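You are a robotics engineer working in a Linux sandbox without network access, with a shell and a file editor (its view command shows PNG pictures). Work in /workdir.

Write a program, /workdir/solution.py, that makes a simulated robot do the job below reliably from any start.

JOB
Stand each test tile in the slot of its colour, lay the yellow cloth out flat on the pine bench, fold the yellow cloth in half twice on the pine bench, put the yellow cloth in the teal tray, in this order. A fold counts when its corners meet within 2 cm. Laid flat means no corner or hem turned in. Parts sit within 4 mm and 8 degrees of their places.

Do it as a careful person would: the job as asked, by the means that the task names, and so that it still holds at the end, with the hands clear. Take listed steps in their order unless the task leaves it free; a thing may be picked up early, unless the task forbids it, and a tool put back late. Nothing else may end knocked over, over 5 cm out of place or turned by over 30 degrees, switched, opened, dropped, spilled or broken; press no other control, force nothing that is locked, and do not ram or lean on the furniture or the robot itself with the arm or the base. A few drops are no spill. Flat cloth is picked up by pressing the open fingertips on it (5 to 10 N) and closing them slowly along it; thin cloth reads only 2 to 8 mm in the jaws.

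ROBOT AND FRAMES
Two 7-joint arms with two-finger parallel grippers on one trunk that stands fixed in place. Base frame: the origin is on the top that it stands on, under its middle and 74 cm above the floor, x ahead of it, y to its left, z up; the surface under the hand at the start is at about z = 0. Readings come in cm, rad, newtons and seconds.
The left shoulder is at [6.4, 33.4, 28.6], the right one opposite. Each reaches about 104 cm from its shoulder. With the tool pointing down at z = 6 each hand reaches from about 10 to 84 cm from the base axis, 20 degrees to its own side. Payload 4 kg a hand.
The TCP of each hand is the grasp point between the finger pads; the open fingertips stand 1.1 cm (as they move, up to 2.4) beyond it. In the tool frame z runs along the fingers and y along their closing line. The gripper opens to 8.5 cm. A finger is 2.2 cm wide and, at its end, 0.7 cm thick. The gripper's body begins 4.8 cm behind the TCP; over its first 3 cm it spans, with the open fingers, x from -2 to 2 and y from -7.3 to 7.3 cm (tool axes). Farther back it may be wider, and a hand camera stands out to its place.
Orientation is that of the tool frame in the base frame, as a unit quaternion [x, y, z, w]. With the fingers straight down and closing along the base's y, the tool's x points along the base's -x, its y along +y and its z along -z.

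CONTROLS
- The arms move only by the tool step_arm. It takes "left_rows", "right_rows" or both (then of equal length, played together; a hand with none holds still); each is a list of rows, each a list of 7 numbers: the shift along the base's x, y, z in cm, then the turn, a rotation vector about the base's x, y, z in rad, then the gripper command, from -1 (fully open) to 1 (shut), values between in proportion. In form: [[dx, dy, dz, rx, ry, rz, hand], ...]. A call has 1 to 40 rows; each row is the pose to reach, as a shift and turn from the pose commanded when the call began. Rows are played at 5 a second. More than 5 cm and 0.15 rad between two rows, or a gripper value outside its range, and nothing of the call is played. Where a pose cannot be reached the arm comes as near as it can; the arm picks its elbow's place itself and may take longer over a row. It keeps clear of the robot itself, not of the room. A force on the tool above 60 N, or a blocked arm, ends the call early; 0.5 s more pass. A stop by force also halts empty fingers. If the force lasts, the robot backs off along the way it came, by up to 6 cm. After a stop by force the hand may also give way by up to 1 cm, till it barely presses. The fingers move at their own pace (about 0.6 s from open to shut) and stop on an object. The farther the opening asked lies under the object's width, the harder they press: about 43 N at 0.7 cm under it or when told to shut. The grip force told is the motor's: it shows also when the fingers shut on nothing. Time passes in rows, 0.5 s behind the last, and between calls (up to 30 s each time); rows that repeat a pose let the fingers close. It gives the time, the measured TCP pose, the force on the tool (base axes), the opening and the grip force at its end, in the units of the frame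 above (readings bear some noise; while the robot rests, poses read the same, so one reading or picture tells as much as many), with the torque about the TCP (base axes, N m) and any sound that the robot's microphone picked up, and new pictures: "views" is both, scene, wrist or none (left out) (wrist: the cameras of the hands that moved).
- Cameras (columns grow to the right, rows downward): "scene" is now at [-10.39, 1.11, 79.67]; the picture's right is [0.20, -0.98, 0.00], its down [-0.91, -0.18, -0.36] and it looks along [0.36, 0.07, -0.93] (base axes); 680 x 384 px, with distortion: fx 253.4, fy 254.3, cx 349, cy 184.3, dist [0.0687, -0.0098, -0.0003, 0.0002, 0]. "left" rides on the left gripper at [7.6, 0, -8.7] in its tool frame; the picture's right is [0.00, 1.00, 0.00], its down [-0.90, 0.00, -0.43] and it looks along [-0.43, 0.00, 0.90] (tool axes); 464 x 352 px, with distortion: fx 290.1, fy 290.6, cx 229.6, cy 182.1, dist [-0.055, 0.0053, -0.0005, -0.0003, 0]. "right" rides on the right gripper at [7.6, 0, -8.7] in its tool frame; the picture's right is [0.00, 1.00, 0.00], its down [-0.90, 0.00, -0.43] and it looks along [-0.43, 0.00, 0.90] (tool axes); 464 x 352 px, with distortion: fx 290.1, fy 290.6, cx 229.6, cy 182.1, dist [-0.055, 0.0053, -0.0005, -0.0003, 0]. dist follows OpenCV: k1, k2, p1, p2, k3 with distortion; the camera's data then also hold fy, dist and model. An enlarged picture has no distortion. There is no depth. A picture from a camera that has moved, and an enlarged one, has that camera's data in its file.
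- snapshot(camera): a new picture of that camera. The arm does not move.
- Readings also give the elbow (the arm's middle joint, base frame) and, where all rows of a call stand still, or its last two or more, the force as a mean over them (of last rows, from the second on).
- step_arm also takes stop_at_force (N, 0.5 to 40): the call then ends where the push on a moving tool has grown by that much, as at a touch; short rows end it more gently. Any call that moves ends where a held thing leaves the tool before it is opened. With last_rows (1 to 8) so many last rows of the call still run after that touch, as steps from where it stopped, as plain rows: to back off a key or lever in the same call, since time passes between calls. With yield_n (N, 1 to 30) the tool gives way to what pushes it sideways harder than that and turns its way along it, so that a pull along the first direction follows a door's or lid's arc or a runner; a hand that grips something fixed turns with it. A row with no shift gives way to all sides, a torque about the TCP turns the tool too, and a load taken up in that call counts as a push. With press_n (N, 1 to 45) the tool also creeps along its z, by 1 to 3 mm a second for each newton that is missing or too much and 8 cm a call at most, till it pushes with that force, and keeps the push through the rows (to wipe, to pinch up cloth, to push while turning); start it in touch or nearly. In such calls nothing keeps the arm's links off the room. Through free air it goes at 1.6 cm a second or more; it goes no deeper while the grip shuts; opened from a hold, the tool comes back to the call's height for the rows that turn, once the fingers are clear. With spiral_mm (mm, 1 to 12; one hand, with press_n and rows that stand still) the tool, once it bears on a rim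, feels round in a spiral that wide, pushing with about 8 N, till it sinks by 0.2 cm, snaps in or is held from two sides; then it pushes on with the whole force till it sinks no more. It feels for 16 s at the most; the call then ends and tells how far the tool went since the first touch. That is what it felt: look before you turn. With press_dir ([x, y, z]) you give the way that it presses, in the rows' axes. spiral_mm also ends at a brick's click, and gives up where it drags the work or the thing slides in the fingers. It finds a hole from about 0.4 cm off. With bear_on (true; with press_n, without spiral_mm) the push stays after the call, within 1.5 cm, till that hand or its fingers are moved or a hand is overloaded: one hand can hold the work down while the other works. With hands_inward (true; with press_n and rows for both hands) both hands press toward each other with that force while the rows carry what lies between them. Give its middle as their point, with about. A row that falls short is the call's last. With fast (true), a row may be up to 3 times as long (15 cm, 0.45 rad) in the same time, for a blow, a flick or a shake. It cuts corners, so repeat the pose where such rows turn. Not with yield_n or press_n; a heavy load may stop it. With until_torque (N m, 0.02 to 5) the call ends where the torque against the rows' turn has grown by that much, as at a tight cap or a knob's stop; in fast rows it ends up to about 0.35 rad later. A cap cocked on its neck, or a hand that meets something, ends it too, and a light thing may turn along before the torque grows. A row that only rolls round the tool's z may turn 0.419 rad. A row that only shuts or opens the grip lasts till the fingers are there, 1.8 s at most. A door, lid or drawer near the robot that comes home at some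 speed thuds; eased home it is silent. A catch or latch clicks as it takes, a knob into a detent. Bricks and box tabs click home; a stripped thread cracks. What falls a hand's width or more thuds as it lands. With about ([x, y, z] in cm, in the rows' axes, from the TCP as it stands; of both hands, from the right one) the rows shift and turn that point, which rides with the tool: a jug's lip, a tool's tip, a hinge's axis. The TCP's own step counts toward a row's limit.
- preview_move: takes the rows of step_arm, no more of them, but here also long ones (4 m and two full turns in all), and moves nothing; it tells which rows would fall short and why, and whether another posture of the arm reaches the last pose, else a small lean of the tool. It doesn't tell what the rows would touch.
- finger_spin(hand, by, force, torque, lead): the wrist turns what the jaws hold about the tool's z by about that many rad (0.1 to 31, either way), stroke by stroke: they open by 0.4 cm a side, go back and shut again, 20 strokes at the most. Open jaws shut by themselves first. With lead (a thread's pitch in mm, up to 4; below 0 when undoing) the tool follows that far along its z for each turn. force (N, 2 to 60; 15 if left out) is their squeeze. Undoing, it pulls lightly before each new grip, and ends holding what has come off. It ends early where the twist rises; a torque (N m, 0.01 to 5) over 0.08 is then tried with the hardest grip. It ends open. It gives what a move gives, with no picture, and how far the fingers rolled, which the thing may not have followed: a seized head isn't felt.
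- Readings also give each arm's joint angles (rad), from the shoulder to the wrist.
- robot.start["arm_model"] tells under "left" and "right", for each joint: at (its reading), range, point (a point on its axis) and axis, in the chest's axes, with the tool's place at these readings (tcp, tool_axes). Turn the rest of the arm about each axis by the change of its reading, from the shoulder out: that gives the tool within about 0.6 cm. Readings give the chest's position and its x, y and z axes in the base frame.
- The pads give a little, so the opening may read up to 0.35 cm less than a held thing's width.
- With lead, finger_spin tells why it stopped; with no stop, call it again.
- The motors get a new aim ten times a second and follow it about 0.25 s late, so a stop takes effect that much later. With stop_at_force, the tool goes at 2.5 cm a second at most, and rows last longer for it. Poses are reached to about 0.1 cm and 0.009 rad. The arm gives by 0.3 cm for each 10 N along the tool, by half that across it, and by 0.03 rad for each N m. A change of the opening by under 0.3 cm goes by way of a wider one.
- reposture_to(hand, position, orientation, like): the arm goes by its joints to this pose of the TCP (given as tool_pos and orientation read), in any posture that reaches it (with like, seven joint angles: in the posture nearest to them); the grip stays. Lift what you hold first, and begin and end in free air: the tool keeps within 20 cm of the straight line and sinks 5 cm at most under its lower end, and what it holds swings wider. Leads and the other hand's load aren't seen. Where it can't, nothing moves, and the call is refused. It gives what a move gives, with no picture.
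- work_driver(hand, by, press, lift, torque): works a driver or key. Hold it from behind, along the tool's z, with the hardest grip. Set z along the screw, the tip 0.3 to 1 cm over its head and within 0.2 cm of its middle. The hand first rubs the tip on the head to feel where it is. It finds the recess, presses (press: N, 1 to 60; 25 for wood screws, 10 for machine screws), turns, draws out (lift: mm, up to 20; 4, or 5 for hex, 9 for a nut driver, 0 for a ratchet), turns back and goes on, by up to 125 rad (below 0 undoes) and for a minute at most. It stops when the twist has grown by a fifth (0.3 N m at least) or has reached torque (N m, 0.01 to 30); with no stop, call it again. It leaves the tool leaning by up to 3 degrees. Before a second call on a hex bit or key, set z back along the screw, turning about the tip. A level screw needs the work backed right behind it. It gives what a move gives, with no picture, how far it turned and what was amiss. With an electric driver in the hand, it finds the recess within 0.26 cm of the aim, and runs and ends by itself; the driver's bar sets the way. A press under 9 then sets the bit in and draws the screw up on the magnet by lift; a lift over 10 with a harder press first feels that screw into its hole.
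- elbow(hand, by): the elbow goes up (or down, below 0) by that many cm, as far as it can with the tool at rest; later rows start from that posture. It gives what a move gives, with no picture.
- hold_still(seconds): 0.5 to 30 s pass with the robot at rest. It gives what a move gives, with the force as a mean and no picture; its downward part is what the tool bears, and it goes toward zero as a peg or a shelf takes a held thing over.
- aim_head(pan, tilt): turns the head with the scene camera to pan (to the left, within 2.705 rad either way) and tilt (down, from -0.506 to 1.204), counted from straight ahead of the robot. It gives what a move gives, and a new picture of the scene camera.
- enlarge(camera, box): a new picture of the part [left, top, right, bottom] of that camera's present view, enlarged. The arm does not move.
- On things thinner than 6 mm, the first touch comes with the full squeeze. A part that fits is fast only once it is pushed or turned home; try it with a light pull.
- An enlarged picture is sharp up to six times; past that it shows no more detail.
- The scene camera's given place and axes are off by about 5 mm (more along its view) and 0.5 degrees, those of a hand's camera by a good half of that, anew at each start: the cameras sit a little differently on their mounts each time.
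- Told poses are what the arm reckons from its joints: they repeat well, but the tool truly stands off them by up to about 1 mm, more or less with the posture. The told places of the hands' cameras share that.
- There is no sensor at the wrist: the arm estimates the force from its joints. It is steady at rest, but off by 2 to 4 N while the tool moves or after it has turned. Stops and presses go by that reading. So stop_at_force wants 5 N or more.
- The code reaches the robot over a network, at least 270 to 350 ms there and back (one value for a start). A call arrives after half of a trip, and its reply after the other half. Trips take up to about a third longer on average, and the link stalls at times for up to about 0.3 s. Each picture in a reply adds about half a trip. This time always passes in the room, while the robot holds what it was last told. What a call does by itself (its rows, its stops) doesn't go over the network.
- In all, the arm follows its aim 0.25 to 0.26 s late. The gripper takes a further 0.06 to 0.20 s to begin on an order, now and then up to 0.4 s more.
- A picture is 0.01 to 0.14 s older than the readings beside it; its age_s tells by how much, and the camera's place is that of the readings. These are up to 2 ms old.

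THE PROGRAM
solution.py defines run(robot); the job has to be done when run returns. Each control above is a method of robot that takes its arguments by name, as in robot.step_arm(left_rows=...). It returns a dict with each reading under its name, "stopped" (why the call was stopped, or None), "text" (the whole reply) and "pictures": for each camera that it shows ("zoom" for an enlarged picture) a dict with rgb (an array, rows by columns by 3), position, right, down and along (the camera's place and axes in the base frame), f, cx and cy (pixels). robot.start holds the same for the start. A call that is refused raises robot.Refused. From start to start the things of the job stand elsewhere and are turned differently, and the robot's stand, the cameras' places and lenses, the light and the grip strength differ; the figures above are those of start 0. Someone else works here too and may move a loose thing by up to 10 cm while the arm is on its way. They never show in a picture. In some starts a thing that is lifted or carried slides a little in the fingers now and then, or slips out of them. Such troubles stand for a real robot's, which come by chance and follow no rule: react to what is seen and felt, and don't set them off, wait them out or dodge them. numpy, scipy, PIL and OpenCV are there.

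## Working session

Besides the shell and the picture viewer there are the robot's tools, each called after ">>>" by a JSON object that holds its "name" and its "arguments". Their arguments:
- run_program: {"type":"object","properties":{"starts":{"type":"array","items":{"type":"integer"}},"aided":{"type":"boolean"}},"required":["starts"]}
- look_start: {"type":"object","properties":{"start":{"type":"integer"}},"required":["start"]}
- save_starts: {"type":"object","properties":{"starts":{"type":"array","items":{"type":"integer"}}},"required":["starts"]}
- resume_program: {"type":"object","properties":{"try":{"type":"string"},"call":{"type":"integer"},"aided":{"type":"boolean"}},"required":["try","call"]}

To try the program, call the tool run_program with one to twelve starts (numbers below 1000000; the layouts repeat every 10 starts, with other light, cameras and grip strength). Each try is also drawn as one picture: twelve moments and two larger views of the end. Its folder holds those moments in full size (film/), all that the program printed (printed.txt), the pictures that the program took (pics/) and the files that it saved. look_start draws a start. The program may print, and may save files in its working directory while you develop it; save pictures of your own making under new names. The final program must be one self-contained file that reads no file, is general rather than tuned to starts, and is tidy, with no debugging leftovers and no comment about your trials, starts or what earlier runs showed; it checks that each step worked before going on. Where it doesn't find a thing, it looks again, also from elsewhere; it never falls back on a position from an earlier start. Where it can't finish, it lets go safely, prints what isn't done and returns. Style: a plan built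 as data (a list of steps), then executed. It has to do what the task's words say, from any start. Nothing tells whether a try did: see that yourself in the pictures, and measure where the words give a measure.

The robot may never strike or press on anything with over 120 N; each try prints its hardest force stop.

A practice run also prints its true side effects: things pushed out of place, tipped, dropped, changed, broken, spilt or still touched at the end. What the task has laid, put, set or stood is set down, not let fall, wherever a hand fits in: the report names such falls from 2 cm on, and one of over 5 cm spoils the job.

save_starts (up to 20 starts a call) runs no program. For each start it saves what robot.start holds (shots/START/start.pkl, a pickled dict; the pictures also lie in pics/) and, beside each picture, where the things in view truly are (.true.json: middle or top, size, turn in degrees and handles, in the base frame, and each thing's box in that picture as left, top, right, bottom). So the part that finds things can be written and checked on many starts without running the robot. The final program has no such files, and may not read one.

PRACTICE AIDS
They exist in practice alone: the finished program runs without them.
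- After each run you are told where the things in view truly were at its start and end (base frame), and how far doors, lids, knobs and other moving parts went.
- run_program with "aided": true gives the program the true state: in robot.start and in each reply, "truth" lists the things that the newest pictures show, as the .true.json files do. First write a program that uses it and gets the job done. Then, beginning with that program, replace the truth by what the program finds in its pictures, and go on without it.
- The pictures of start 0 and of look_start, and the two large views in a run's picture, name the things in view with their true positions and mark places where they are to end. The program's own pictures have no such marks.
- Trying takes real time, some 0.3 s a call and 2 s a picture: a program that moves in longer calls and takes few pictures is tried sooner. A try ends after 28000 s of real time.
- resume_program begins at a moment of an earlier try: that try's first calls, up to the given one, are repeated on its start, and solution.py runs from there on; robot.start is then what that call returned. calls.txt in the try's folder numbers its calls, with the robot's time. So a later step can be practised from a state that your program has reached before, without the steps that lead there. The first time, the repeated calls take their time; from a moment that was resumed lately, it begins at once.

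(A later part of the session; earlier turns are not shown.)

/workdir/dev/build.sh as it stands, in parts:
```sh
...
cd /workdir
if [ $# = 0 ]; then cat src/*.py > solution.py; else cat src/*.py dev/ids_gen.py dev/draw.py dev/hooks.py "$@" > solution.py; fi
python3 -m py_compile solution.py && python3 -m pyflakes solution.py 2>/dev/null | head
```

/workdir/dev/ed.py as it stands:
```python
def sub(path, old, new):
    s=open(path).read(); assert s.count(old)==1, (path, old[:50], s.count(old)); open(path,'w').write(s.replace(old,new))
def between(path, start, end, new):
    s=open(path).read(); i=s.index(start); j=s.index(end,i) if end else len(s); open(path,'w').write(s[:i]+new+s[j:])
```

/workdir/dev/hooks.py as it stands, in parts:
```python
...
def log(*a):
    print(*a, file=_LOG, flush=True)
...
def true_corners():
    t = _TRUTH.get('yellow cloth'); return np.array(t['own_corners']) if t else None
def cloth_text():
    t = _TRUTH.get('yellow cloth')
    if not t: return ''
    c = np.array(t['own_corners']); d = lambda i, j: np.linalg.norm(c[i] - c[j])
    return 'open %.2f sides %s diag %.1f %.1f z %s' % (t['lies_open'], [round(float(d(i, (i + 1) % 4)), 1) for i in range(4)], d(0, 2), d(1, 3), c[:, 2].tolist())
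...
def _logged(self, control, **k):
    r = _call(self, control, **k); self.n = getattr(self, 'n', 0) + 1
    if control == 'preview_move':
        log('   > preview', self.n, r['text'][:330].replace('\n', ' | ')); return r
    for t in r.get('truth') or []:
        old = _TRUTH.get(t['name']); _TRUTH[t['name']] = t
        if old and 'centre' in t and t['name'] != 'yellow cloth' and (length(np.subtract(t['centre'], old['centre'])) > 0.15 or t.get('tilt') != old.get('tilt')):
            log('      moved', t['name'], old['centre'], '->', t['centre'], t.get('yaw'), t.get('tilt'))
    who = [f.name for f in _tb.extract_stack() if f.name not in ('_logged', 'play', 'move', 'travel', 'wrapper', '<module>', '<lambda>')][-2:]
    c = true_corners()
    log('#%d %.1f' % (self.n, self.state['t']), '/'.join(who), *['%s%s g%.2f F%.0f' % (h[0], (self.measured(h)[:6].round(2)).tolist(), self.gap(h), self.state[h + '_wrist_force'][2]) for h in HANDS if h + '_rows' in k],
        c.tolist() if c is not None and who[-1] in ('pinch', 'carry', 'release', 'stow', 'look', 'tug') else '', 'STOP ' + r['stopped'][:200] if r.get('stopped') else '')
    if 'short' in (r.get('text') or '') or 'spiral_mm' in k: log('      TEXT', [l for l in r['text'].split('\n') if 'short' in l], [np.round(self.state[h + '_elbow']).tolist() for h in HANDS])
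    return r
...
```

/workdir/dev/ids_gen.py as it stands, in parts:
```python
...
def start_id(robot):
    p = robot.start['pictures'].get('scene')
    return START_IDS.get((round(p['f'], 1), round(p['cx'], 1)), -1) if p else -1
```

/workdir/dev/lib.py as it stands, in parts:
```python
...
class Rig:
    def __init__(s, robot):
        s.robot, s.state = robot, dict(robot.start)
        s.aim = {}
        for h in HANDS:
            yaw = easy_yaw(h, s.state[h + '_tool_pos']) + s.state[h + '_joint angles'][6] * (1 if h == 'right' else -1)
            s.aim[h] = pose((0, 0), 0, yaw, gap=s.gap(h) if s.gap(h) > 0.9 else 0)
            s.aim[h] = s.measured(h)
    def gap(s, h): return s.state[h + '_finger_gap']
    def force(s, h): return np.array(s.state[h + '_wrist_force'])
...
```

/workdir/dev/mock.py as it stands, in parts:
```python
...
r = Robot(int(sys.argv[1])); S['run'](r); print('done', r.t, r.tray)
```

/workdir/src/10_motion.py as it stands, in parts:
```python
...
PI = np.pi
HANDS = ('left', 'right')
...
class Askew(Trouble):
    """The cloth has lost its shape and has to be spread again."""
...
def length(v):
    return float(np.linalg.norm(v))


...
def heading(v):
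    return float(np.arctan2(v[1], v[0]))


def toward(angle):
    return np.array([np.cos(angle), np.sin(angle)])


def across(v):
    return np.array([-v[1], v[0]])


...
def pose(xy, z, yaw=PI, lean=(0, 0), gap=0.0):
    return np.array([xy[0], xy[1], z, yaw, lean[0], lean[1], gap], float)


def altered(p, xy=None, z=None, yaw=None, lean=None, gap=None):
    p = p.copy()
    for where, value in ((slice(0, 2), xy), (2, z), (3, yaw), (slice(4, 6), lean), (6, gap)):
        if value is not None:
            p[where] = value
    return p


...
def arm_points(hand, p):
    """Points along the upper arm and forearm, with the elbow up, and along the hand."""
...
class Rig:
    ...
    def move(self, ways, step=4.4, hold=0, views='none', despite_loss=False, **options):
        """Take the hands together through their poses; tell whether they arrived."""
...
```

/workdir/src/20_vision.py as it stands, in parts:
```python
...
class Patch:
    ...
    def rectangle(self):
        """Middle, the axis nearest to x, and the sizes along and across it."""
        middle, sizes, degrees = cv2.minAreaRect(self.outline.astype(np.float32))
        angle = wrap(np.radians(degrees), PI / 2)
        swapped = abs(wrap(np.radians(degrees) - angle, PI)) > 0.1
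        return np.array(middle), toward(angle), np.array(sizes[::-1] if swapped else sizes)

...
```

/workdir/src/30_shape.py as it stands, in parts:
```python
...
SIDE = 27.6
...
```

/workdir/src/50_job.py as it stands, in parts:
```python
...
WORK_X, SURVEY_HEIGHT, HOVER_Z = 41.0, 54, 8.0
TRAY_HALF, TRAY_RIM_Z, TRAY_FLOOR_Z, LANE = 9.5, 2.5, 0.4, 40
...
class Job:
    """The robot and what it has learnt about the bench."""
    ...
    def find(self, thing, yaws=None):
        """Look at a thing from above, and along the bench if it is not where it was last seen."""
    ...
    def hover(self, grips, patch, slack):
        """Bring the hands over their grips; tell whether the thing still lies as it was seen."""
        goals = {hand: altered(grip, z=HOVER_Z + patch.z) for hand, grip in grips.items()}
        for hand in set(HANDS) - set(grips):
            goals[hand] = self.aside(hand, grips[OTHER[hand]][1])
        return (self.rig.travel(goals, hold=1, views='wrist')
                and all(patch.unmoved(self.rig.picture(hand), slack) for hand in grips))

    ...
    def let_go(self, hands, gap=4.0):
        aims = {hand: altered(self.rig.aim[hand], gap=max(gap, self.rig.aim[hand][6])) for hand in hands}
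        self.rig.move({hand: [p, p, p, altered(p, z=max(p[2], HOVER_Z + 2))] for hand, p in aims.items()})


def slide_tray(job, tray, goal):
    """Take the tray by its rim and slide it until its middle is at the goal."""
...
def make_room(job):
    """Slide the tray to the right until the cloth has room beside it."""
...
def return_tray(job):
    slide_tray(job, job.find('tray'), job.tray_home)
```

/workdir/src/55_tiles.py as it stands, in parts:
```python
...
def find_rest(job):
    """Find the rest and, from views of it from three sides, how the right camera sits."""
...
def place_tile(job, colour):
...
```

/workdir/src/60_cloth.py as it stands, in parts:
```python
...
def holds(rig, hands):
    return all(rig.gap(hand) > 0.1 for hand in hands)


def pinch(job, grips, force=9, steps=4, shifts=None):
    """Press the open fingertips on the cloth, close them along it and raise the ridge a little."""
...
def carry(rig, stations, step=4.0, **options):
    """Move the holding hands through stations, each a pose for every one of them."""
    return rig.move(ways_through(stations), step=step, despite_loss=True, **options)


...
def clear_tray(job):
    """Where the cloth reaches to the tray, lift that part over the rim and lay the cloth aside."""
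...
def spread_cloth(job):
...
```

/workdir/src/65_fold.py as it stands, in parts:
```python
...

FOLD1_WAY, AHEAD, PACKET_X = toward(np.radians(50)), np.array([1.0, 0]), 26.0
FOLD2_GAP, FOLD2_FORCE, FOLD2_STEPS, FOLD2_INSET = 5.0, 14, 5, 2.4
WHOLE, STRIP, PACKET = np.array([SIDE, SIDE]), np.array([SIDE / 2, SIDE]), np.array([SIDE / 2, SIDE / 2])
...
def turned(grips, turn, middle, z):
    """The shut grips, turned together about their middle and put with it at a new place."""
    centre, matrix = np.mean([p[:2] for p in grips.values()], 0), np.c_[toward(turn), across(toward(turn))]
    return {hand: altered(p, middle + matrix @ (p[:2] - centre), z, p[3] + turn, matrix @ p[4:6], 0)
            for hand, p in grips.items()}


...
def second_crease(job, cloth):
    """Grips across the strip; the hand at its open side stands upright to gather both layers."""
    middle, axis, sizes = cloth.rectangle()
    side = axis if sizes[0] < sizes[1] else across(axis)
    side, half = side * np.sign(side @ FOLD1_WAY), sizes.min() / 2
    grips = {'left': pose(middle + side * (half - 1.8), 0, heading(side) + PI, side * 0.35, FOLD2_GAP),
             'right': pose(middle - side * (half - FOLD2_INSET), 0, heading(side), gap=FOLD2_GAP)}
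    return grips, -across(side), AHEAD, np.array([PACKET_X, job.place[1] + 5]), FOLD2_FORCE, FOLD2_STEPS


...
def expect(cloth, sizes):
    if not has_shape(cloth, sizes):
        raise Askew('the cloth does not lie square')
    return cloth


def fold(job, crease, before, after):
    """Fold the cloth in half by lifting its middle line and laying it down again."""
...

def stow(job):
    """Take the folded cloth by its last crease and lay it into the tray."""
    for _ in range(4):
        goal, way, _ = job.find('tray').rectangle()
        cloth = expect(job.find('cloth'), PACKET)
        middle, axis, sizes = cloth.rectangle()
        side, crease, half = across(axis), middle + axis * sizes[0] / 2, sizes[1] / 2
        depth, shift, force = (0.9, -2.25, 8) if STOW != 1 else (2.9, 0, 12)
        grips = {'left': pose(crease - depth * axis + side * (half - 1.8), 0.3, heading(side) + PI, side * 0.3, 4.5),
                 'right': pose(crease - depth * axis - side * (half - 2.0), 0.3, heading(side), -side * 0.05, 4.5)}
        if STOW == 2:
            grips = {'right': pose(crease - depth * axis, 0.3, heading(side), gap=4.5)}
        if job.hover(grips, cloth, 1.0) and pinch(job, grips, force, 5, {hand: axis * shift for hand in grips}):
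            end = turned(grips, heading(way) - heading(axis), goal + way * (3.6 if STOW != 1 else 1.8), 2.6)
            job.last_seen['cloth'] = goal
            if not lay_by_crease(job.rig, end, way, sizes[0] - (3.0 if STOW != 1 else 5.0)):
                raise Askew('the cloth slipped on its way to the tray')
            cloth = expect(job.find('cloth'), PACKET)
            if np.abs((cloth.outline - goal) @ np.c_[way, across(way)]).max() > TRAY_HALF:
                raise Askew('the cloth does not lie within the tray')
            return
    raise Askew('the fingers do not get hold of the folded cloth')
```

View /workdir/tmp/m.png

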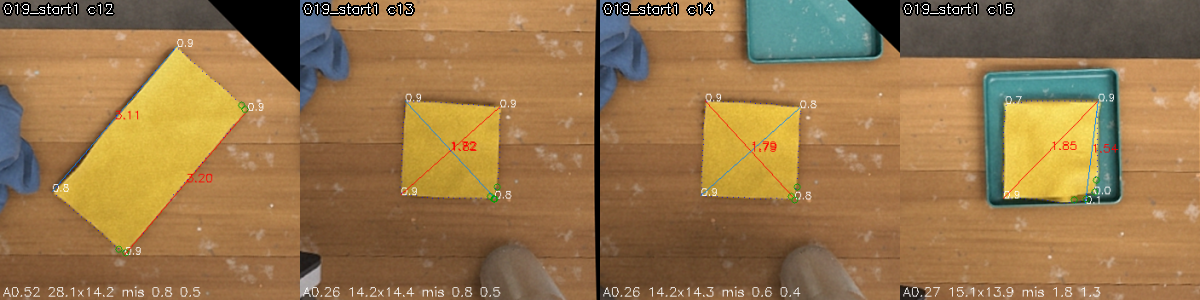

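```bash
cd /workdir; python3 - <<'E'
exec(open('dev/ed.py').read())
sub('src/65_fold.py', "FOLD1_WAY, AHEAD, PACKET_X = toward(np.radians(50)), np.array([1.0, 0]), 26.0", "FOLD1_WAY, AHEAD = toward(np.radians(50)), np.array([1.0, 0])\nFOLD2_BIAS = 0.0")
sub('src/65_fold.py', "    side, half = side * np.sign(side @ FOLD1_WAY), sizes.min() / 2\n", "    side, half = side * np.sign(side @ FOLD1_WAY), sizes.min() / 2\n    middle = middle + across(side) * FOLD2_BIAS\n")
sub('src/65_fold.py', "np.array([PACKET_X, job.place[1] + 5])", "job.tray_home + [-19, 2]")
between('src/65_fold.py', 'def stow(job):', None, '''def draw_into_tray(rig, goal, way, turn):
    """Raise the held edge, draw the cloth in over the near rim and set it down at the far one."""
    held = {hand: rig.aim[hand] for hand in HANDS}
    end = turned(held, turn, goal + way * 6.2, 1.6)
    stations = [{hand: altered(held[hand] + share * (end[hand] - held[hand]), z=z) for hand in HANDS}
                for share, z in ((0.03, 3.5), (0.12, 6), (0.5, 7), (0.8, 5), (1, 2.6), (1, 1.6))]
    arrived = carry(rig, stations, step=1.3) and holds(rig, HANDS)
    job_aims = {hand: altered(rig.aim[hand], gap=2.4) for hand in HANDS}
    rig.move({hand: [p, p, p, altered(p, xy=p[:2] + 0.5 * way, z=3), altered(p, xy=p[:2] + 2 * way, z=HOVER_Z)]
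              for hand, p in job_aims.items()})
    return arrived


def stow(job):
    """Take the folded cloth by its last crease and draw it into the tray."""
    for _ in range(4):
        goal, way, _ = job.find('tray').rectangle()
        cloth = expect(job.find('cloth'), PACKET)
        middle, axis, sizes = cloth.rectangle()
        side, crease, half = across(axis), middle + axis * (sizes[0] / 2 - STOW_DEPTH), sizes[1] / 2
        grips = {'left': pose(crease + side * (half - 1.8), 0.3, heading(side) + PI, side * 0.3 + axis * 0.1, 4.5),
                 'right': pose(crease - side * (half - 2.0), 0.3, heading(side), axis * 0.1 - side * 0.05, 4.5)}
        if job.hover(grips, cloth, 1.0) and pinch(job, grips, STOW_FORCE, 5, {hand: -2.25 * axis for hand in grips}):
            job.last_seen['cloth'] = goal
            if not draw_into_tray(job.rig, goal, way, heading(way) - heading(axis)):
                raise Askew('the cloth slipped on its way to the tray')
            cloth = expect(job.find('cloth'), PACKET)
            if np.abs((cloth.outline - goal) @ np.c_[way, across(way)]).max() > TRAY_HALF:
                raise Askew('the cloth does not lie within the tray')
            return
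    raise Askew('the fingers do not get hold of the folded cloth')


''')
sub('src/50_job.py', "    slide_tray(job, job.find('tray'), job.tray_home)", "    \"\"\"Slide the tray back to its place, in line with the folded cloth.\"\"\"\n    y = np.clip(job.last_seen['cloth'][1], job.tray_home[1] - 3, job.tray_home[1] + 3)\n    slide_tray(job, job.find('tray'), np.array([job.tray_home[0], y]))")
sub('dev/hooks.py', "    if 'short' in (r.get('text')", """    for h in HANDS:
        q, e = self.state[h + '_joint angles'], np.array(self.state[h + '_elbow'])
        off = length(e - arm_points(h, self.aim[h])[0][9])
        if h + '_rows' in k and (abs(q[0]) > 2.3 or abs(q[2]) > 2.3 or abs(q[4]) > 2.3 or e[0] < 0 or r.get('stopped')): log('      POST', h, np.round(q, 1).tolist(), e.round().tolist())
    if 'short' in (r.get('text')""")
E
cat > dev/x1.py <<'E'
_ph = plan_hold
def plan_hold(job, cloth, doubtful):
    t0 = _time.process_time(); h = _ph(job, cloth, doubtful)
    log('   > hold', h and ('way', h.way, 'taut', bool(h.taut), 'span %.0f turn %.1f' % (h.span, h.turn), 'along', [round(abs(across(toward(p[3])) @ h.line), 1) for p in h.grips.values()]), '(%.1fs)' % (_time.process_time() - t0)); return h
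def spread_text():
    c = true_corners(); d = cdist(c, c).max()
    return 'spread %.1f %s' % (d, np.c_[c[:, :2] - c[:, :2].mean(0), c[:, 2]].round(1).tolist())
def run(robot):
    global FOLD2_GAP, FOLD2_FORCE, FOLD2_BIAS, STOW_DEPTH, STOW_FORCE
    n = start_id(robot) % 12
    FOLD2_GAP, FOLD2_FORCE, FOLD2_BIAS = [(5, 14, 0), (5, 14, 0.4), (4.5, 20, 0)][n % 3]
    STOW_DEPTH, STOW_FORCE = [(0.9, 8), (0.9, 5)][n % 2]
    log('variant', n, FOLD2_GAP, FOLD2_FORCE, FOLD2_BIAS, STOW_DEPTH, STOW_FORCE)
    job = Job(robot)
    try:
        find_rest(job)
        for colour in TILE_COLOURS if n in TILE_STARTS else (): place_tile(job, colour)
    except Exception as e:
        log(_tb.format_exc()); print('tiles:', repr(e)); job.let_go(['right'])
    try:
        clear_tray(job); make_room(job); log('place', job.place)
        try: spread_cloth(job)
        except Trouble:
            if job.find('cloth').area < 0.88 * SIDE ** 2: raise
        log('RES flat', job.k, job.rig.state['t'], cloth_text())
        globals()['has_shape'] = lambda *a: True
        fold(job, first_crease, WHOLE, STRIP); log('RES fold1', cloth_text())
        fold(job, second_crease, STRIP, PACKET); log('RES fold2', FOLD2_GAP, FOLD2_FORCE, FOLD2_BIAS, spread_text())
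        return_tray(job)
        try: stow(job)
        finally: log('RES stow', STOW_DEPTH, STOW_FORCE, spread_text())
    except Exception as e:
        log(_tb.format_exc()); log('RES cloth:', repr(e))
MAXTRY, TILE_STARTS = 16, ()
E
dev/build.sh dev/x1.py; timeout 500 python3 dev/mock.py 0 2>&1 | tail -5
```

```text
done 170.30000000000007 [ 46.8 -17.5]
```

>>> {"name": "run_program", "arguments": {"starts": [0,1,2,3,4,5,6,7,8,9,10,11], "aided": true}}

```text
start 0: the program ran to its end; ended at 380 s after 121 calls; force stops 0; side effects: none; picture: runs/030_start0/film.png
truly, at the start (base frame, cm): curing rest middle [38.8, -63.7, 2.3], turned 99.0 degrees; green test tile middle [38.0, -77.0, 3.9], turned 99.0 degrees; red test tile middle [49.1, -75.3, 3.9], turned 99.0 degrees; cream test tile middle [32.5, -77.9, 3.9], turned 99.0 degrees; blue test tile middle [43.6, -76.2, 3.9], turned 99.0 degrees; yellow cloth middle [23.9, -14.1, 1.7], its own corners [[25.1, -12.3, 1.4], [36.3, -14.5, 0.9], [19.9, -20.1, 0.1], [12.4, -9.5, 0.1]], 28% lying open; pine bench top [17.0, -24.2, 0.0], turned -90.0 degrees; linen tray top [46.9, -17.4, 0.4], turned 89.0 degrees; curing leaflet middle [3.8, -61.2, 13.3], turned 95.0 degrees; teal tray middle [46.9, -17.4, 1.3], turned 89.0 degrees; curing board middle [39.7, -69.7, 0.5], turned 99.0 degrees; blue work shorts middle [40.1, 16.9, 3.4], its own corners (two of the hem, then the upper outer ends) [[44.7, 15.9, 0.1], [43.8, 28.8, 0.1], [33.4, 28.7, 0.6], [30.8, 13.9, 0.2]], the middle of its top edge [38.1, 24.5, 0.1], 18% lying open
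truly, at the end (base frame, cm): curing rest middle [38.8, -63.7, 2.3], turned 99.0 degrees; cream test tile middle [32.5, -77.9, 3.9], turned 99.0 degrees; yellow cloth middle [26.5, -15.2, 1.2], its own corners [[23.4, -22.9, 1.4], [20.6, -21.2, 0.1], [21.5, -15.8, 0.1], [21.0, -16.7, 1.1]], 26% lying open; pine bench top [17.0, -24.2, 0.0], turned -90.0 degrees; linen tray top [46.9, -15.6, 0.4], turned 88.0 degrees; teal tray middle [46.9, -15.6, 1.3], turned 88.0 degrees; blue work shorts middle [40.1, 16.9, 3.4], its own corners (two of the hem, then the upper outer ends) [[44.7, 15.9, 0.1], [43.8, 28.8, 0.1], [33.4, 28.7, 0.6], [30.8, 13.9, 0.2]], the middle of its top edge [38.1, 24.5, 0.1], 18% lying open

start 1: the program ran to its end; ended at 338 s after 109 calls; force stops 0; side effects: none; picture: runs/030_start1/film.png
truly, at the start (base frame, cm): curing rest middle [37.5, -77.3, 2.3], turned 85.0 degrees; green test tile middle [33.5, -90.0, 3.9], turned 85.0 degrees; red test tile middle [44.6, -91.0, 3.9], turned 85.0 degrees; cream test tile middle [27.9, -89.4, 3.9], turned 85.0 degrees; blue test tile middle [39.1, -90.5, 3.9], turned 85.0 degrees; yellow cloth middle [23.9, -29.1, 1.7], its own corners [[25.1, -27.3, 1.4], [36.3, -29.5, 0.9], [19.9, -35.1, 0.1], [12.4, -24.5, 0.1]], 28% lying open; pine bench top [17.0, -39.2, 0.0], turned -90.0 degrees; linen tray top [46.8, -30.9, 0.4], turned 93.0 degrees; curing leaflet middle [9.1, -81.9, 13.3], turned 91.0 degrees; blue work shorts middle [40.1, 1.9, 3.4], its own corners (two of the hem, then the upper outer ends) [[44.7, 0.9, 0.1], [43.8, 13.8, 0.1], [33.4, 13.7, 0.6], [30.8, -1.1, 0.2]], the middle of its top edge [38.1, 9.5, 0.1], 18% lying open; teal tray middle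 [46.8, -30.9, 1.3], turned 93.0 degrees; curing board middle [36.9, -83.3, 0.5], turned 85.0 degrees
truly, at the end (base frame, cm): curing rest middle [37.5, -77.3, 2.3], turned 85.0 degrees; green test tile middle [33.5, -90.0, 3.9], turned 85.0 degrees; red test tile middle [44.6, -91.0, 3.9], turned 85.0 degrees; cream test tile middle [27.9, -89.4, 3.9], turned 85.0 degrees; blue test tile middle [39.1, -90.5, 3.9], turned 85.0 degrees; yellow cloth middle [40.7, -25.1, 0.3], its own corners [[46.6, -38.7, 0.4], [26.9, -21.7, 2.2], [26.6, -21.0, 0.3], [47.2, -38.4, 0.1]], 51% lying open; pine bench top [17.0, -39.2, 0.0], turned -90.0 degrees; blue work shorts middle [40.1, 1.9, 3.4], its own corners (two of the hem, then the upper outer ends) [[44.7, 0.9, 0.1], [43.8, 13.8, 0.1], [33.4, 13.7, 0.6], [30.8, -1.1, 0.2]], the middle of its top edge [38.1, 9.5, 0.1], 18% lying open; teal tray middle [46.7, -57.7, 1.3], turned 92.0 degrees

start 2: the program ran to its end; ended at 289 s after 96 calls; force stops 0; side effects: none; picture: runs/030_start2/film.png
truly, at the start (base frame, cm): curing rest middle [41.4, -61.9, 2.3], turned 82.0 degrees; green test tile middle [36.8, -74.4, 3.9], turned 82.0 degrees; red test tile middle [47.9, -76.0, 3.9], turned 82.0 degrees; cream test tile middle [31.2, -73.6, 3.9], turned 82.0 degrees; blue test tile middle [42.3, -75.2, 3.9], turned 82.0 degrees; yellow cloth middle [23.9, -14.1, 1.7], its own corners [[25.1, -12.3, 1.4], [36.4, -14.5, 0.9], [19.9, -20.1, 0.1], [12.4, -9.5, 0.1]], 28% lying open; pine bench top [17.0, -24.2, 0.0], turned -90.0 degrees; linen tray top [45.5, -18.0, 0.4], turned 90.0 degrees; curing leaflet middle [10.6, -63.7, 13.3], turned 100.0 degrees; teal tray middle [45.5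, -18.0, 1.3], turned 90.0 degrees; blue work shorts middle [40.1, 16.9, 3.4], its own corners (two of the hem, then the upper outer ends) [[44.7, 15.9, 0.1], [43.8, 28.8, 0.1], [33.4, 28.7, 0.6], [30.8, 13.9, 0.2]], the middle of its top edge [38.1, 24.5, 0.1], 18% lying open; curing board middle [40.5, -67.9, 0.5], turned 82.0 degrees
truly, at the end (base frame, cm): curing rest middle [41.4, -61.9, 2.3], turned 82.0 degrees; cream test tile middle [31.2, -73.6, 3.9], turned 82.0 degrees; yellow cloth middle [26.7, -18.3, 0.5], its own corners [[21.0, -24.3, 0.1], [20.6, -24.0, 0.3], [19.9, -24.1, 0.3], [19.7, -24.1, 0.6]], 25% lying open; pine bench top [17.0, -24.2, 0.0], turned -90.0 degrees; linen tray top [46.1, -17.9, 0.4], turned 95.0 degrees; teal tray middle [46.1, -17.9, 1.3], turned 95.0 degrees; blue work shorts middle [40.1, 16.9, 3.4], its own corners (two of the hem, then the upper outer ends) [[44.7, 15.9, 0.1], [43.8, 28.8, 0.1], [33.4, 28.8, 0.6], [30.8, 13.9, 0.2]], the middle of its top edge [38.1, 24.5, 0.1], 18% lying open

start 3: the program ran to its end; ended at 467 s after 153 calls; force stops 0; side effects: none; picture: runs/030_start3/film.png
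truly, at the start (base frame, cm): curing rest middle [42.1, -60.9, 2.3], turned 88.0 degrees; green test tile middle [38.8, -73.8, 3.9], turned 88.0 degrees; red test tile middle [50.0, -74.2, 3.9], turned 88.0 degrees; cream test tile middle [33.2, -73.6, 3.9], turned 88.0 degrees; blue test tile middle [44.4, -74.0, 3.9], turned 88.0 degrees; yellow cloth middle [23.9, -14.1, 1.7], its own corners [[25.1, -12.3, 1.4], [36.3, -14.5, 0.9], [19.9, -20.1, 0.1], [12.4, -9.5, 0.1]], 28% lying open; pine bench top [17.0, -24.2, 0.0], turned -90.0 degrees; linen tray top [47.2, -14.5, 0.4], turned 89.0 degrees; curing leaflet middle [8.7, -62.9, 13.3], turned 109.0 degrees; curing board middle [41.9, -66.9, 0.5], turned 88.0 degrees; teal tray middle [47.2, -14.5, 1.3], turned 89.0 degrees; blue work shorts middle [40.1, 16.9, 3.4], its own corners (two of the hem, then the upper outer ends) [[44.7, 15.9, 0.1], [43.8, 28.8, 0.1], [33.4, 28.7, 0.6], [30.8, 13.9, 0.2]], the middle of its top edge [38.1, 24.5, 0.1], 18% lying open
truly, at the end (base frame, cm): curing rest middle [42.1, -60.9, 2.3], turned 88.0 degrees; yellow cloth middle [26.2, -11.9, 1.1], its own corners [[24.6, -21.6, 0.4], [20.5, -18.0, 0.1], [17.7, -15.2, 0.2], [23.8, -10.6, 0.1]], 28% lying open; pine bench top [17.0, -24.2, 0.0], turned -90.0 degrees; linen tray top [42.5, -10.4, 0.4], turned 95.0 degrees; teal tray middle [42.5, -10.4, 1.3], turned 95.0 degrees; blue work shorts middle [40.1, 16.9, 3.4], its own corners (two of the hem, then the upper outer ends) [[44.7, 15.9, 0.1], [43.8, 28.8, 0.1], [33.4, 28.7, 0.6], [30.8, 13.9, 0.2]], the middle of its top edge [38.1, 24.5, 0.1], 18% lying open

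start 4: the program ran to its end; ended at 302 s after 98 calls; force stops 0; side effects: none; picture: runs/030_start4/film.png
truly, at the start (base frame, cm): curing rest middle [37.9, -75.8, 2.3], turned 92.0 degrees; green test tile middle [35.6, -88.8, 3.9], turned 92.0 degrees; red test tile middle [46.8, -88.4, 3.9], turned 92.0 degrees; cream test tile middle [30.0, -89.1, 3.9], turned 92.0 degrees; blue test tile middle [41.2, -88.6, 3.9], turned 92.0 degrees; yellow cloth middle [23.9, -29.1, 1.7], its own corners [[25.1, -27.3, 1.4], [36.3, -29.6, 1.0], [19.9, -35.1, 0.1], [12.4, -24.5, 0.1]], 28% lying open; pine bench top [17.0, -39.2, 0.0], turned -90.0 degrees; linen tray top [45.7, -33.0, 0.4], turned 88.0 degrees; curing leaflet middle [5.8, -74.9, 13.3], turned 104.0 degrees; blue work shorts middle [40.1, 1.9, 3.4], its own corners (two of the hem, then the upper outer ends) [[44.7, 0.9, 0.1], [43.8, 13.8, 0.1], [33.4, 13.7, 0.6], [30.8, -1.1, 0.2]], the middle of its top edge [38.1, 9.5, 0.1], 18% lying open; curing board middle [38.1, -81.7, 0.5], turned 92.0 degrees
truly, at the end (base frame, cm): curing rest middle [37.9, -75.8, 2.3], turned 92.0 degrees; green test tile middle [35.6, -88.8, 3.9], turned 92.0 degrees; red test tile middle [46.8, -88.4, 3.9], turned 92.0 degrees; cream test tile middle [30.0, -89.1, 3.9], turned 92.0 degrees; blue test tile middle [41.2, -88.6, 3.9], turned 92.0 degrees; yellow cloth middle [35.6, -31.4, 1.2], its own corners [[44.6, -41.0, 0.1], [26.6, -23.0, 0.1], [27.9, -21.6, 0.1], [45.4, -39.9, 0.8]], 32% lying open; pine bench top [17.0, -39.2, 0.0], turned -90.0 degrees; teal tray middle [45.7, -56.9, 1.3], turned 88.0 degrees; blue work shorts middle [40.1, 1.9, 3.4], its own corners (two of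 the hem, then the upper outer ends) [[44.7, 0.9, 0.1], [43.8, 13.8, 0.1], [33.4, 13.7, 0.6], [30.8, -1.1, 0.2]], the middle of its top edge [38.1, 9.5, 0.1], 18% lying open

start 5: the program ran to its end; ended at 432 s after 146 calls; force stops 0; side effects: none; picture: runs/030_start5/film.png
truly, at the start (base frame, cm): curing rest middle [42.7, -63.4, 2.3], turned 60.0 degrees; green test tile middle [33.7, -73.3, 3.9], turned 60.0 degrees; red test tile middle [43.4, -78.9, 3.9], turned 60.0 degrees; cream test tile middle [28.9, -70.4, 3.9], turned 60.0 degrees; blue test tile middle [38.6, -76.1, 3.9], turned 60.0 degrees; yellow cloth middle [23.9, -14.1, 1.7], its own corners [[25.1, -12.3, 1.4], [36.4, -14.5, 0.9], [19.9, -20.1, 0.1], [12.4, -9.5, 0.1]], 28% lying open; pine bench top [17.0, -24.2, 0.0], turned -90.0 degrees; linen tray top [45.5, -18.0, 0.4], turned 90.0 degrees; curing leaflet middle [9.7, -67.9, 13.3], turned 94.0 degrees; curing board middle [39.7, -68.6, 0.5], turned 60.0 degrees; teal tray middle [45.5, -18.0, 1.3], turned 90.0 degrees; blue work shorts middle [40.1, 16.9, 3.4], its own corners (two of the hem, then the upper outer ends) [[44.7, 15.9, 0.1], [43.8, 28.8, 0.1], [33.4, 28.7, 0.6], [30.8, 13.9, 0.2]], the middle of its top edge [38.1, 24.5, 0.1], 18% lying open
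truly, at the end (base frame, cm): curing rest middle [42.7, -63.4, 2.3], turned 60.0 degrees; green test tile middle [33.7, -73.3, 3.9], turned 60.0 degrees; red test tile middle [43.4, -78.9, 3.9], turned 60.0 degrees; cream test tile middle [28.9, -70.4, 3.9], turned 60.0 degrees; blue test tile middle [38.6, -76.1, 3.9], turned 60.0 degrees; yellow cloth middle [40.1, -11.3, 0.5], its own corners [[28.7, 2.0, 0.1], [28.1, -23.6, 1.1], [54.3, -22.4, 0.1], [49.2, -2.1, 0.1]], 82% lying open; pine bench top [17.0, -24.2, 0.0], turned -90.0 degrees; linen tray top [45.0, -42.5, 0.4], turned 85.0 degrees; blue work shorts middle [40.1, 16.9, 3.4], its own corners (two of the hem, then the upper outer ends) [[44.7, 15.9, 0.1], [43.8, 28.8, 0.1], [33.4, 28.8, 0.6], [30.8, 13.9, 0.2]], the middle of its top edge [38.1, 24.5, 0.1], 18% lying open

start 6: the program ran to its end; ended at 412 s after 137 calls; force stops 0; side effects: none; picture: runs/030_start6/film.png
truly, at the start (base frame, cm): curing rest middle [41.9, -60.8, 2.3], turned 88.0 degrees; green test tile middle [38.6, -73.7, 3.9], turned 88.0 degrees; red test tile middle [49.8, -74.1, 3.9], turned 88.0 degrees; cream test tile middle [33.0, -73.5, 3.9], turned 88.0 degrees; blue test tile middle [44.2, -73.9, 3.9], turned 88.0 degrees; yellow cloth middle [23.9, -14.1, 1.7], its own corners [[25.1, -12.3, 1.4], [36.3, -14.5, 0.9], [19.9, -20.1, 0.1], [12.4, -9.5, 0.1]], 28% lying open; pine bench top [17.0, -24.2, 0.0], turned -90.0 degrees; linen tray top [45.5, -18.0, 0.4], turned 90.0 degrees; curing leaflet middle [13.5, -63.6, 13.3], turned 87.0 degrees; teal tray middle [45.5, -18.0, 1.3], turned 90.0 degrees; curing board middle [41.7, -66.8, 0.5], turned 88.0 degrees; blue work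 shorts middle [40.1, 16.9, 3.4], its own corners (two of the hem, then the upper outer ends) [[44.7, 15.9, 0.1], [43.8, 28.8, 0.1], [33.4, 28.7, 0.6], [30.8, 13.9, 0.2]], the middle of its top edge [38.1, 24.5, 0.1], 18% lying open
truly, at the end (base frame, cm): curing rest middle [41.9, -60.8, 2.3], turned 88.0 degrees; yellow cloth middle [39.2, -18.9, 0.5], its own corners [[24.0, -7.6, 0.1], [49.0, -7.4, 0.1], [47.6, -29.2, 0.1], [30.3, -34.4, 0.1]], 82% lying open; pine bench top [17.0, -24.2, 0.0], turned -90.0 degrees; linen tray top [45.3, -42.1, 0.4], turned 90.0 degrees; blue work shorts middle [40.1, 16.9, 3.4], its own corners (two of the hem, then the upper outer ends) [[44.7, 15.9, 0.1], [43.8, 28.8, 0.1], [33.4, 28.7, 0.6], [30.8, 13.9, 0.2]], the middle of its top edge [38.1, 24.5, 0.1], 18% lying open

start 7: the program ran to its end; ended at 314 s after 96 calls; force stops 0; side effects: none; picture: runs/030_start7/film.png
truly, at the start (base frame, cm): curing rest middle [39.8, -63.8, 2.3], turned 96.0 degrees; green test tile middle [38.4, -77.0, 3.9], turned 96.0 degrees; red test tile middle [49.5, -75.8, 3.9], turned 96.0 degrees; cream test tile middle [32.8, -77.6, 3.9], turned 96.0 degrees; blue test tile middle [43.9, -76.4, 3.9], turned 96.0 degrees; yellow cloth middle [23.9, -14.1, 1.7], its own corners [[25.1, -12.3, 1.4], [36.3, -14.5, 0.9], [19.9, -20.1, 0.1], [12.4, -9.5, 0.1]], 28% lying open; pine bench top [17.0, -24.2, 0.0], turned -90.0 degrees; linen tray top [46.8, -17.4, 0.4], turned 92.0 degrees; curing leaflet middle [7.5, -63.2, 13.3], turned 80.0 degrees; teal tray middle [46.8, -17.4, 1.3], turned 92.0 degrees; blue work shorts middle [40.1, 16.9, 3.4], its own corners (two of the hem, then the upper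 outer ends) [[44.7, 15.9, 0.1], [43.8, 28.8, 0.1], [33.4, 28.7, 0.6], [30.8, 13.9, 0.2]], the middle of its top edge [38.1, 24.5, 0.1], 18% lying open; curing board middle [40.4, -69.7, 0.5], turned 96.0 degrees
truly, at the end (base frame, cm): curing rest middle [39.8, -63.8, 2.3], turned 96.0 degrees; green test tile middle [38.4, -77.0, 3.9], turned 96.0 degrees; red test tile middle [49.5, -75.8, 3.9], turned 96.0 degrees; cream test tile middle [32.8, -77.6, 3.9], turned 96.0 degrees; blue test tile middle [43.9, -76.4, 3.9], turned 96.0 degrees; yellow cloth middle [47.3, -15.8, 1.1], its own corners [[38.2, -20.0, 0.8], [38.5, -18.1, 0.5], [44.3, -24.0, 0.5], [44.5, -24.4, 0.5]], 30% lying open; pine bench top [17.0, -24.2, 0.0], turned -90.0 degrees; linen tray top [46.8, -15.4, 0.4], turned 96.0 degrees; blue work shorts middle [40.1, 16.9, 3.4], its own corners (two of the hem, then the upper outer ends) [[44.7, 15.9, 0.1], [43.8, 28.8, 0.1], [33.4, 28.7, 0.6], [30.8, 13.9, 0.2]], the middle of its top edge [38.1, 24.5, 0.1], 18% lying open; teal tray middle [46.8, -15.4, 1.3], turned 96.0 degrees

start 8: the program ran to its end; ended at 325 s after 107 calls; force stops 0; side effects: none; picture: runs/030_start8/film.png
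truly, at the start (base frame, cm): curing rest middle [38.5, -77.0, 2.3], turned 88.0 degrees; green test tile middle [35.4, -90.0, 3.9], turned 88.0 degrees; red test tile middle [46.5, -90.3, 3.9], turned 88.0 degrees; cream test tile middle [29.8, -89.8, 3.9], turned 88.0 degrees; blue test tile middle [40.9, -90.1, 3.9], turned 88.0 degrees; yellow cloth middle [23.9, -29.1, 1.7], its own corners [[25.1, -27.3, 1.4], [36.5, -29.5, 0.9], [19.9, -35.1, 0.1], [12.4, -24.5, 0.1]], 28% lying open; pine bench top [17.0, -39.2, 0.0], turned -90.0 degrees; linen tray top [45.9, -34.2, 0.4], turned 93.0 degrees; curing leaflet middle [3.4, -68.5, 13.3], turned 105.0 degrees; blue work shorts middle [40.1, 1.9, 3.4], its own corners (two of the hem, then the upper outer ends) [[44.7, 0.9, 0.1], [43.8, 13.8, 0.1], [33.4, 13.7, 0.6], [30.8, -1.1, 0.2]], the middle of its top edge [38.1, 9.5, 0.1], 18% lying open; teal tray middle [45.9, -34.2, 1.3], turned 93.0 degrees; curing board middle [38.3, -83.0, 0.5], turned 88.0 degrees
truly, at the end (base frame, cm): curing rest middle [38.5, -77.0, 2.3], turned 88.0 degrees; green test tile middle [35.4, -90.0, 3.9], turned 88.0 degrees; red test tile middle [46.5, -90.3, 3.9], turned 88.0 degrees; cream test tile middle [29.8, -89.8, 3.9], turned 88.0 degrees; blue test tile middle [40.9, -90.1, 3.9], turned 88.0 degrees; yellow cloth middle [40.5, -25.4, 0.3], its own corners [[46.3, -39.0, 0.6], [47.0, -38.7, 0.1], [26.4, -21.5, 0.1], [25.7, -21.7, 0.3]], 51% lying open; pine bench top [17.0, -39.2, 0.0], turned -90.0 degrees; blue work shorts middle [40.1, 1.9, 3.4], its own corners (two of the hem, then the upper outer ends) [[44.7, 0.9, 0.1], [43.8, 13.8, 0.1], [33.4, 13.7, 0.6], [30.8, -1.1, 0.2]], the middle of its top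 edge [38.1, 9.5, 0.1], 18% lying open; teal tray middle [45.8, -58.4, 1.3], turned 93.0 degrees

start 9: the program ran to its end; ended at 381 s after 120 calls; force stops 0; side effects: none; picture: runs/030_start9/film.png
truly, at the start (base frame, cm): curing rest middle [38.6, -63.2, 2.3], turned 84.0 degrees; green test tile middle [34.3, -75.8, 3.9], turned 84.0 degrees; red test tile middle [45.5, -77.1, 3.9], turned 84.0 degrees; cream test tile middle [28.8, -75.2, 3.9], turned 84.0 degrees; blue test tile middle [39.9, -76.4, 3.9], turned 84.0 degrees; yellow cloth middle [23.9, -14.1, 1.7], its own corners [[25.1, -12.3, 1.4], [36.3, -14.5, 0.9], [19.9, -20.1, 0.1], [12.4, -9.5, 0.1]], 28% lying open; pine bench top [17.0, -24.2, 0.0], turned -90.0 degrees; linen tray top [46.8, -18.6, 0.4], turned 92.0 degrees; curing leaflet middle [1.5, -63.5, 13.3], turned 71.0 degrees; teal tray middle [46.8, -18.6, 1.3], turned 92.0 degrees; curing board middle [37.9, -69.2, 0.5], turned 84.0 degrees; blue work shorts middle [40.1, 16.9, 3.4], its own corners (two of the hem, then the upper outer ends) [[44.7, 15.9, 0.1], [43.8, 28.8, 0.1], [33.4, 28.7, 0.6], [30.8, 13.9, 0.2]], the middle of its top edge [38.1, 24.5, 0.1], 18% lying open
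truly, at the end (base frame, cm): curing rest middle [38.6, -63.2, 2.3], turned 84.0 degrees; green test tile middle [34.3, -75.8, 3.9], turned 84.0 degrees; red test tile middle [45.5, -77.1, 3.9], turned 84.0 degrees; cream test tile middle [28.8, -75.2, 3.9], turned 84.0 degrees; blue test tile middle [39.9, -76.4, 3.9], turned 84.0 degrees; yellow cloth middle [28.9, -17.6, 0.6], its own corners [[20.3, -24.0, 0.2], [25.5, -20.9, 0.1], [28.6, -25.0, 0.1], [20.1, -23.1, 0.5]], 30% lying open; pine bench top [17.0, -24.2, 0.0], turned -90.0 degrees; linen tray top [46.6, -17.7, 0.4], turned 93.0 degrees; teal tray middle [46.6, -17.7, 1.3], turned 93.0 degrees; blue work shorts middle [40.1, 16.9, 3.4], its own corners (two of the hem, then the upper outer ends) [[44.7, 15.9, 0.1], [43.8, 28.8, 0.1], [33.4, 28.7, 0.6], [30.8, 13.9, 0.2]], the middle of its top edge [38.1, 24.5, 0.1], 18% lying open

start 10: the program ran to its end; ended at 335 s after 101 calls; force stops 0; side effects: linen tray tipped; picture: runs/030_start10/film.png
truly, at the start (base frame, cm): curing rest middle [38.8, -63.7, 2.3], turned 99.0 degrees; green test tile middle [38.0, -77.0, 3.9], turned 99.0 degrees; red test tile middle [49.1, -75.3, 3.9], turned 99.0 degrees; cream test tile middle [32.5, -77.9, 3.9], turned 99.0 degrees; blue test tile middle [43.6, -76.2, 3.9], turned 99.0 degrees; yellow cloth middle [23.9, -14.1, 1.7], its own corners [[25.1, -12.3, 1.4], [36.3, -14.5, 0.9], [19.9, -20.1, 0.1], [12.4, -9.5, 0.1]], 28% lying open; pine bench top [17.0, -24.2, 0.0], turned -90.0 degrees; linen tray top [46.9, -17.4, 0.4], turned 89.0 degrees; curing leaflet middle [3.8, -61.2, 13.3], turned 95.0 degrees; blue work shorts middle [40.1, 16.9, 3.4], its own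 corners (two of the hem, then the upper outer ends) [[44.7, 15.9, 0.1], [43.8, 28.8, 0.1], [33.4, 28.7, 0.6], [30.8, 13.9, 0.2]], the middle of its top edge [38.1, 24.5, 0.1], 18% lying open; teal tray middle [46.9, -17.4, 1.3], turned 89.0 degrees; curing board middle [39.7, -69.7, 0.5], turned 99.0 degrees
truly, at the end (base frame, cm): curing rest middle [38.8, -63.7, 2.3], turned 99.0 degrees; green test tile middle [38.0, -77.0, 3.9], turned 99.0 degrees; red test tile middle [49.1, -75.3, 3.9], turned 99.0 degrees; cream test tile middle [32.5, -77.9, 3.9], turned 99.0 degrees; blue test tile middle [43.6, -76.2, 3.9], turned 99.0 degrees; yellow cloth middle [47.1, -17.5, 0.7], its own corners [[40.3, -21.4, 0.1], [40.7, -21.8, 0.2], [39.9, -23.3, 0.1], [38.5, -20.1, 0.8]], 27% lying open; pine bench top [17.0, -24.2, 0.0], turned -90.0 degrees; linen tray top [88.6, -35.6, -71.9], turned 109.0 degrees; blue work shorts middle [40.1, 16.9, 3.4], its own corners (two of the hem, then the upper outer ends) [[44.7, 15.9, 0.1], [43.8, 28.8, 0.1], [33.4, 28.7, 0.6], [30.8, 13.9, 0.2]], the middle of its top edge [38.1, 24.5, 0.1], 18% lying open

start 11: the program ran to its end; ended at 506 s after 184 calls; force stops 0; side effects: none; picture: runs/030_start11/film.png
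truly, at the start (base frame, cm): curing rest middle [37.5, -77.3, 2.3], turned 85.0 degrees; green test tile middle [33.5, -90.0, 3.9], turned 85.0 degrees; red test tile middle [44.6, -91.0, 3.9], turned 85.0 degrees; cream test tile middle [27.9, -89.4, 3.9], turned 85.0 degrees; blue test tile middle [39.1, -90.5, 3.9], turned 85.0 degrees; yellow cloth middle [23.9, -29.1, 1.7], its own corners [[25.1, -27.3, 1.4], [36.3, -29.5, 0.9], [19.9, -35.1, 0.1], [12.4, -24.5, 0.1]], 28% lying open; pine bench top [17.0, -39.2, 0.0], turned -90.0 degrees; linen tray top [46.8, -30.9, 0.4], turned 93.0 degrees; curing leaflet middle [9.1, -81.9, 13.3], turned 91.0 degrees; blue work shorts middle [40.1, 1.9, 3.4], its own corners (two of the hem, then the upper outer ends) [[44.7, 0.9, 0.1], [43.8, 13.8, 0.1], [33.4, 13.7, 0.6], [30.8, -1.1, 0.2]], the middle of its top edge [38.1, 9.5, 0.1], 18% lying open; curing board middle [36.9, -83.3, 0.5], turned 85.0 degrees; teal tray middle [46.8, -30.9, 1.3], turned 93.0 degrees
truly, at the end (base frame, cm): curing rest middle [37.5, -77.3, 2.3], turned 85.0 degrees; green test tile middle [33.5, -90.0, 3.9], turned 85.0 degrees; red test tile middle [44.6, -91.0, 3.9], turned 85.0 degrees; cream test tile middle [27.9, -89.4, 3.9], turned 85.0 degrees; blue test tile middle [39.1, -90.5, 3.9], turned 85.0 degrees; yellow cloth middle [33.5, -31.7, 1.2], its own corners [[25.3, -21.2, 0.1], [26.1, -20.0, 0.1], [44.1, -37.5, 0.1], [41.2, -35.1, 1.1]], 39% lying open; pine bench top [17.0, -39.2, 0.0], turned -90.0 degrees; teal tray middle [45.7, -61.0, 1.3], turned 88.0 degrees; blue work shorts middle [40.3, 1.8, 3.1], its own corners (two of the hem, then the upper outer ends) [[44.7, 0.9, 0.1], [43.7, 13.9, 0.1], [33.3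, 13.5, 0.7], [30.8, -1.1, 0.2]], the middle of its top edge [38.2, 9.5, 0.1], 18% lying open
```

```bash
cd /workdir; for s in 0 1 2 3 4 5 6 7 8 9 10 11; do echo "#$s"; grep RES runs/030_start$s/log.txt | cut -c5-150; done; grep -h TEXT runs/030_start*/log.txt | sed -E 's/.*\[.(left|right).*row [0-9]+: ([^;]*);.*/\1 \2/' | sort | uniq -c
```

```text
#0
flat 11 255.4 open 0.98 sides [26.9, 26.5, 26.3, 26.9] diag 37.7 37.7 z [0.1, 0.2, 0.1, 1.1]
fold1 open 0.51 sides [26.6, 0.2, 26.0, 2.5] diag 26.8 25.9 z [0.9, 0.2, 0.1, 0.1]
fold2 5 14 0 spread 7.5 [[1.8, -3.8, 1.4], [-1.0, -2.1, 0.1], [-0.1, 3.3, 0.1], [-0.6, 2.4, 1.1]]
stow 0.9 8 spread 7.5 [[1.8, -3.8, 1.4], [-1.0, -2.1, 0.1], [-0.1, 3.3, 0.1], [-0.6, 2.4, 1.1]]
cloth: Askew('the fingers do not get hold of the folded cloth')
#1
flat 11 299.3 open 0.98 sides [27.0, 27.3, 26.6, 26.8] diag 38.1 38.1 z [0.2, 1.6, 0.1, 0.1]
fold(job, first_crease, WHOLE, STRIP); log('RES fold1', cloth_text())
cloth: Askew('the cloth slipped while it was folded')
#2
flat 7 169.3 open 0.96 sides [26.8, 27.1, 26.9, 26.4] diag 38.0 37.8 z [0.1, 0.7, 0.1, 0.1]
fold1 open 0.51 sides [0.6, 27.0, 0.5, 27.0] diag 26.9 27.2 z [0.2, 0.1, 0.1, 0.4]
fold2 4.5 20 0 spread 1.4 [[0.7, -0.2, 0.1], [0.3, 0.1, 0.3], [-0.4, 0.0, 0.3], [-0.6, 0.0, 0.6]]
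stow 0.9 8 spread 1.4 [[0.7, -0.2, 0.1], [0.3, 0.1, 0.3], [-0.4, 0.0, 0.3], [-0.6, 0.0, 0.6]]
cloth: Askew('the fingers do not get hold of the folded cloth')
#3
flat 16 330.0 open 0.96 sides [26.0, 27.4, 27.4, 26.9] diag 38.1 38.0 z [0.2, 0.4, 0.1, 0.4]
fold1 open 0.50 sides [26.5, 0.5, 27.2, 0.6] diag 26.9 26.8 z [0.5, 0.2, 0.3, 0.1]
fold2 5 14 0 spread 11.2 [[2.8, -5.4, 0.1], [-1.2, -1.6, 0.1], [-3.9, 1.3, 0.2], [2.2, 5.8, 0.1]]
stow 0.9 5 spread 11.0 [[3.0, -5.3, 0.4], [-1.1, -1.7, 0.1], [-3.9, 1.1, 0.2], [2.2, 5.7, 0.1]]
cloth: Askew('the fingers do not get hold of the folded cloth')
#4
flat 11 265.1 open 0.99 sides [27.2, 27.4, 26.3, 26.6] diag 37.9 38.1 z [0.2, 0.1, 0.3, 0.1]
fold(job, first_crease, WHOLE, STRIP); log('RES fold1', cloth_text())
cloth: Askew('the cloth slipped while it was folded')
#5
cloth: Trouble('the cloth does not come to lie flat')
#6
cloth: Trouble('the cloth does not come to lie flat')
#7
flat 9 198.7 open 0.98 sides [27.5, 27.6, 26.2, 27.3] diag 38.4 38.4 z [0.1, 0.4, 0.1, 0.1]
fold1 open 0.51 sides [27.1, 3.5, 26.6, 0.9] diag 27.1 26.8 z [0.1, 0.1, 0.1, 0.1]
fold2 5 14 0.4 spread 10.3 [[-3.2, 1.0, 0.1], [0.3, 6.0, 0.1], [1.5, -2.9, 0.1], [1.5, -4.2, 0.1]]
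stow 0.9 5 spread 8.7 [[-3.2, 1.6, 0.8], [-2.9, 3.5, 0.5], [2.9, -2.4, 0.5], [3.1, -2.8, 0.5]]
#8
flat 13 288.5 open 0.98 sides [27.2, 27.1, 27.6, 26.5] diag 37.8 38.8 z [0.6, 0.7, 0.1, 0.2]
fold(job, first_crease, WHOLE, STRIP); log('RES fold1', cloth_text())
cloth: Askew('the cloth slipped while it was folded')
#9
flat 11 255.2 open 0.97 sides [26.7, 26.9, 26.9, 26.8] diag 38.1 37.8 z [0.1, 0.1, 0.6, 0.4]
fold1 open 0.51 sides [27.1, 0.7, 27.0, 1.0] diag 27.3 26.8 z [0.3, 0.8, 1.1, 0.3]
fold2 5 14 0 spread 8.7 [[-3.3, -0.8, 0.2], [1.9, 2.4, 0.1], [5.0, -1.8, 0.1], [-3.5, 0.1, 0.5]]
stow 0.9 5 spread 8.7 [[-3.3, -0.8, 0.2], [1.9, 2.4, 0.1], [5.0, -1.8, 0.1], [-3.5, 0.1, 0.5]]
cloth: Askew('the fingers do not get hold of the folded cloth')
#10
flat 9 199.6 open 0.98 sides [26.7, 26.5, 27.1, 26.8] diag 37.5 38.2 z [0.1, 0.1, 0.1, 0.1]
fold1 open 0.51 sides [0.8, 27.0, 1.1, 26.5] diag 26.1 27.3 z [0.1, 0.1, 0.3, 0.6]
fold2 5 14 0.4 spread 3.5 [[0.6, 0.2, 0.1], [1.6, -0.2, 0.5], [-0.6, -1.2, 0.1], [-1.6, 1.1, 0.6]]
stow 0.9 8 spread 3.6 [[0.4, 0.2, 0.1], [0.9, -0.2, 0.2], [0.0, -1.7, 0.1], [-1.4, 1.5, 0.8]]
#11
flat 19 470.4 open 0.96 sides [27.5, 27.1, 25.7, 22.5] diag 39.0 33.3 z [0.1, 0.3, 0.1, 0.1]
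fold(job, first_crease, WHOLE, STRIP); log('RES fold1', cloth_text())
cloth: Askew('the cloth slipped while it was folded')
      1 left joint 4 at its end (1 is at the shoulder)
     15 left the arm would meet the other arm
```

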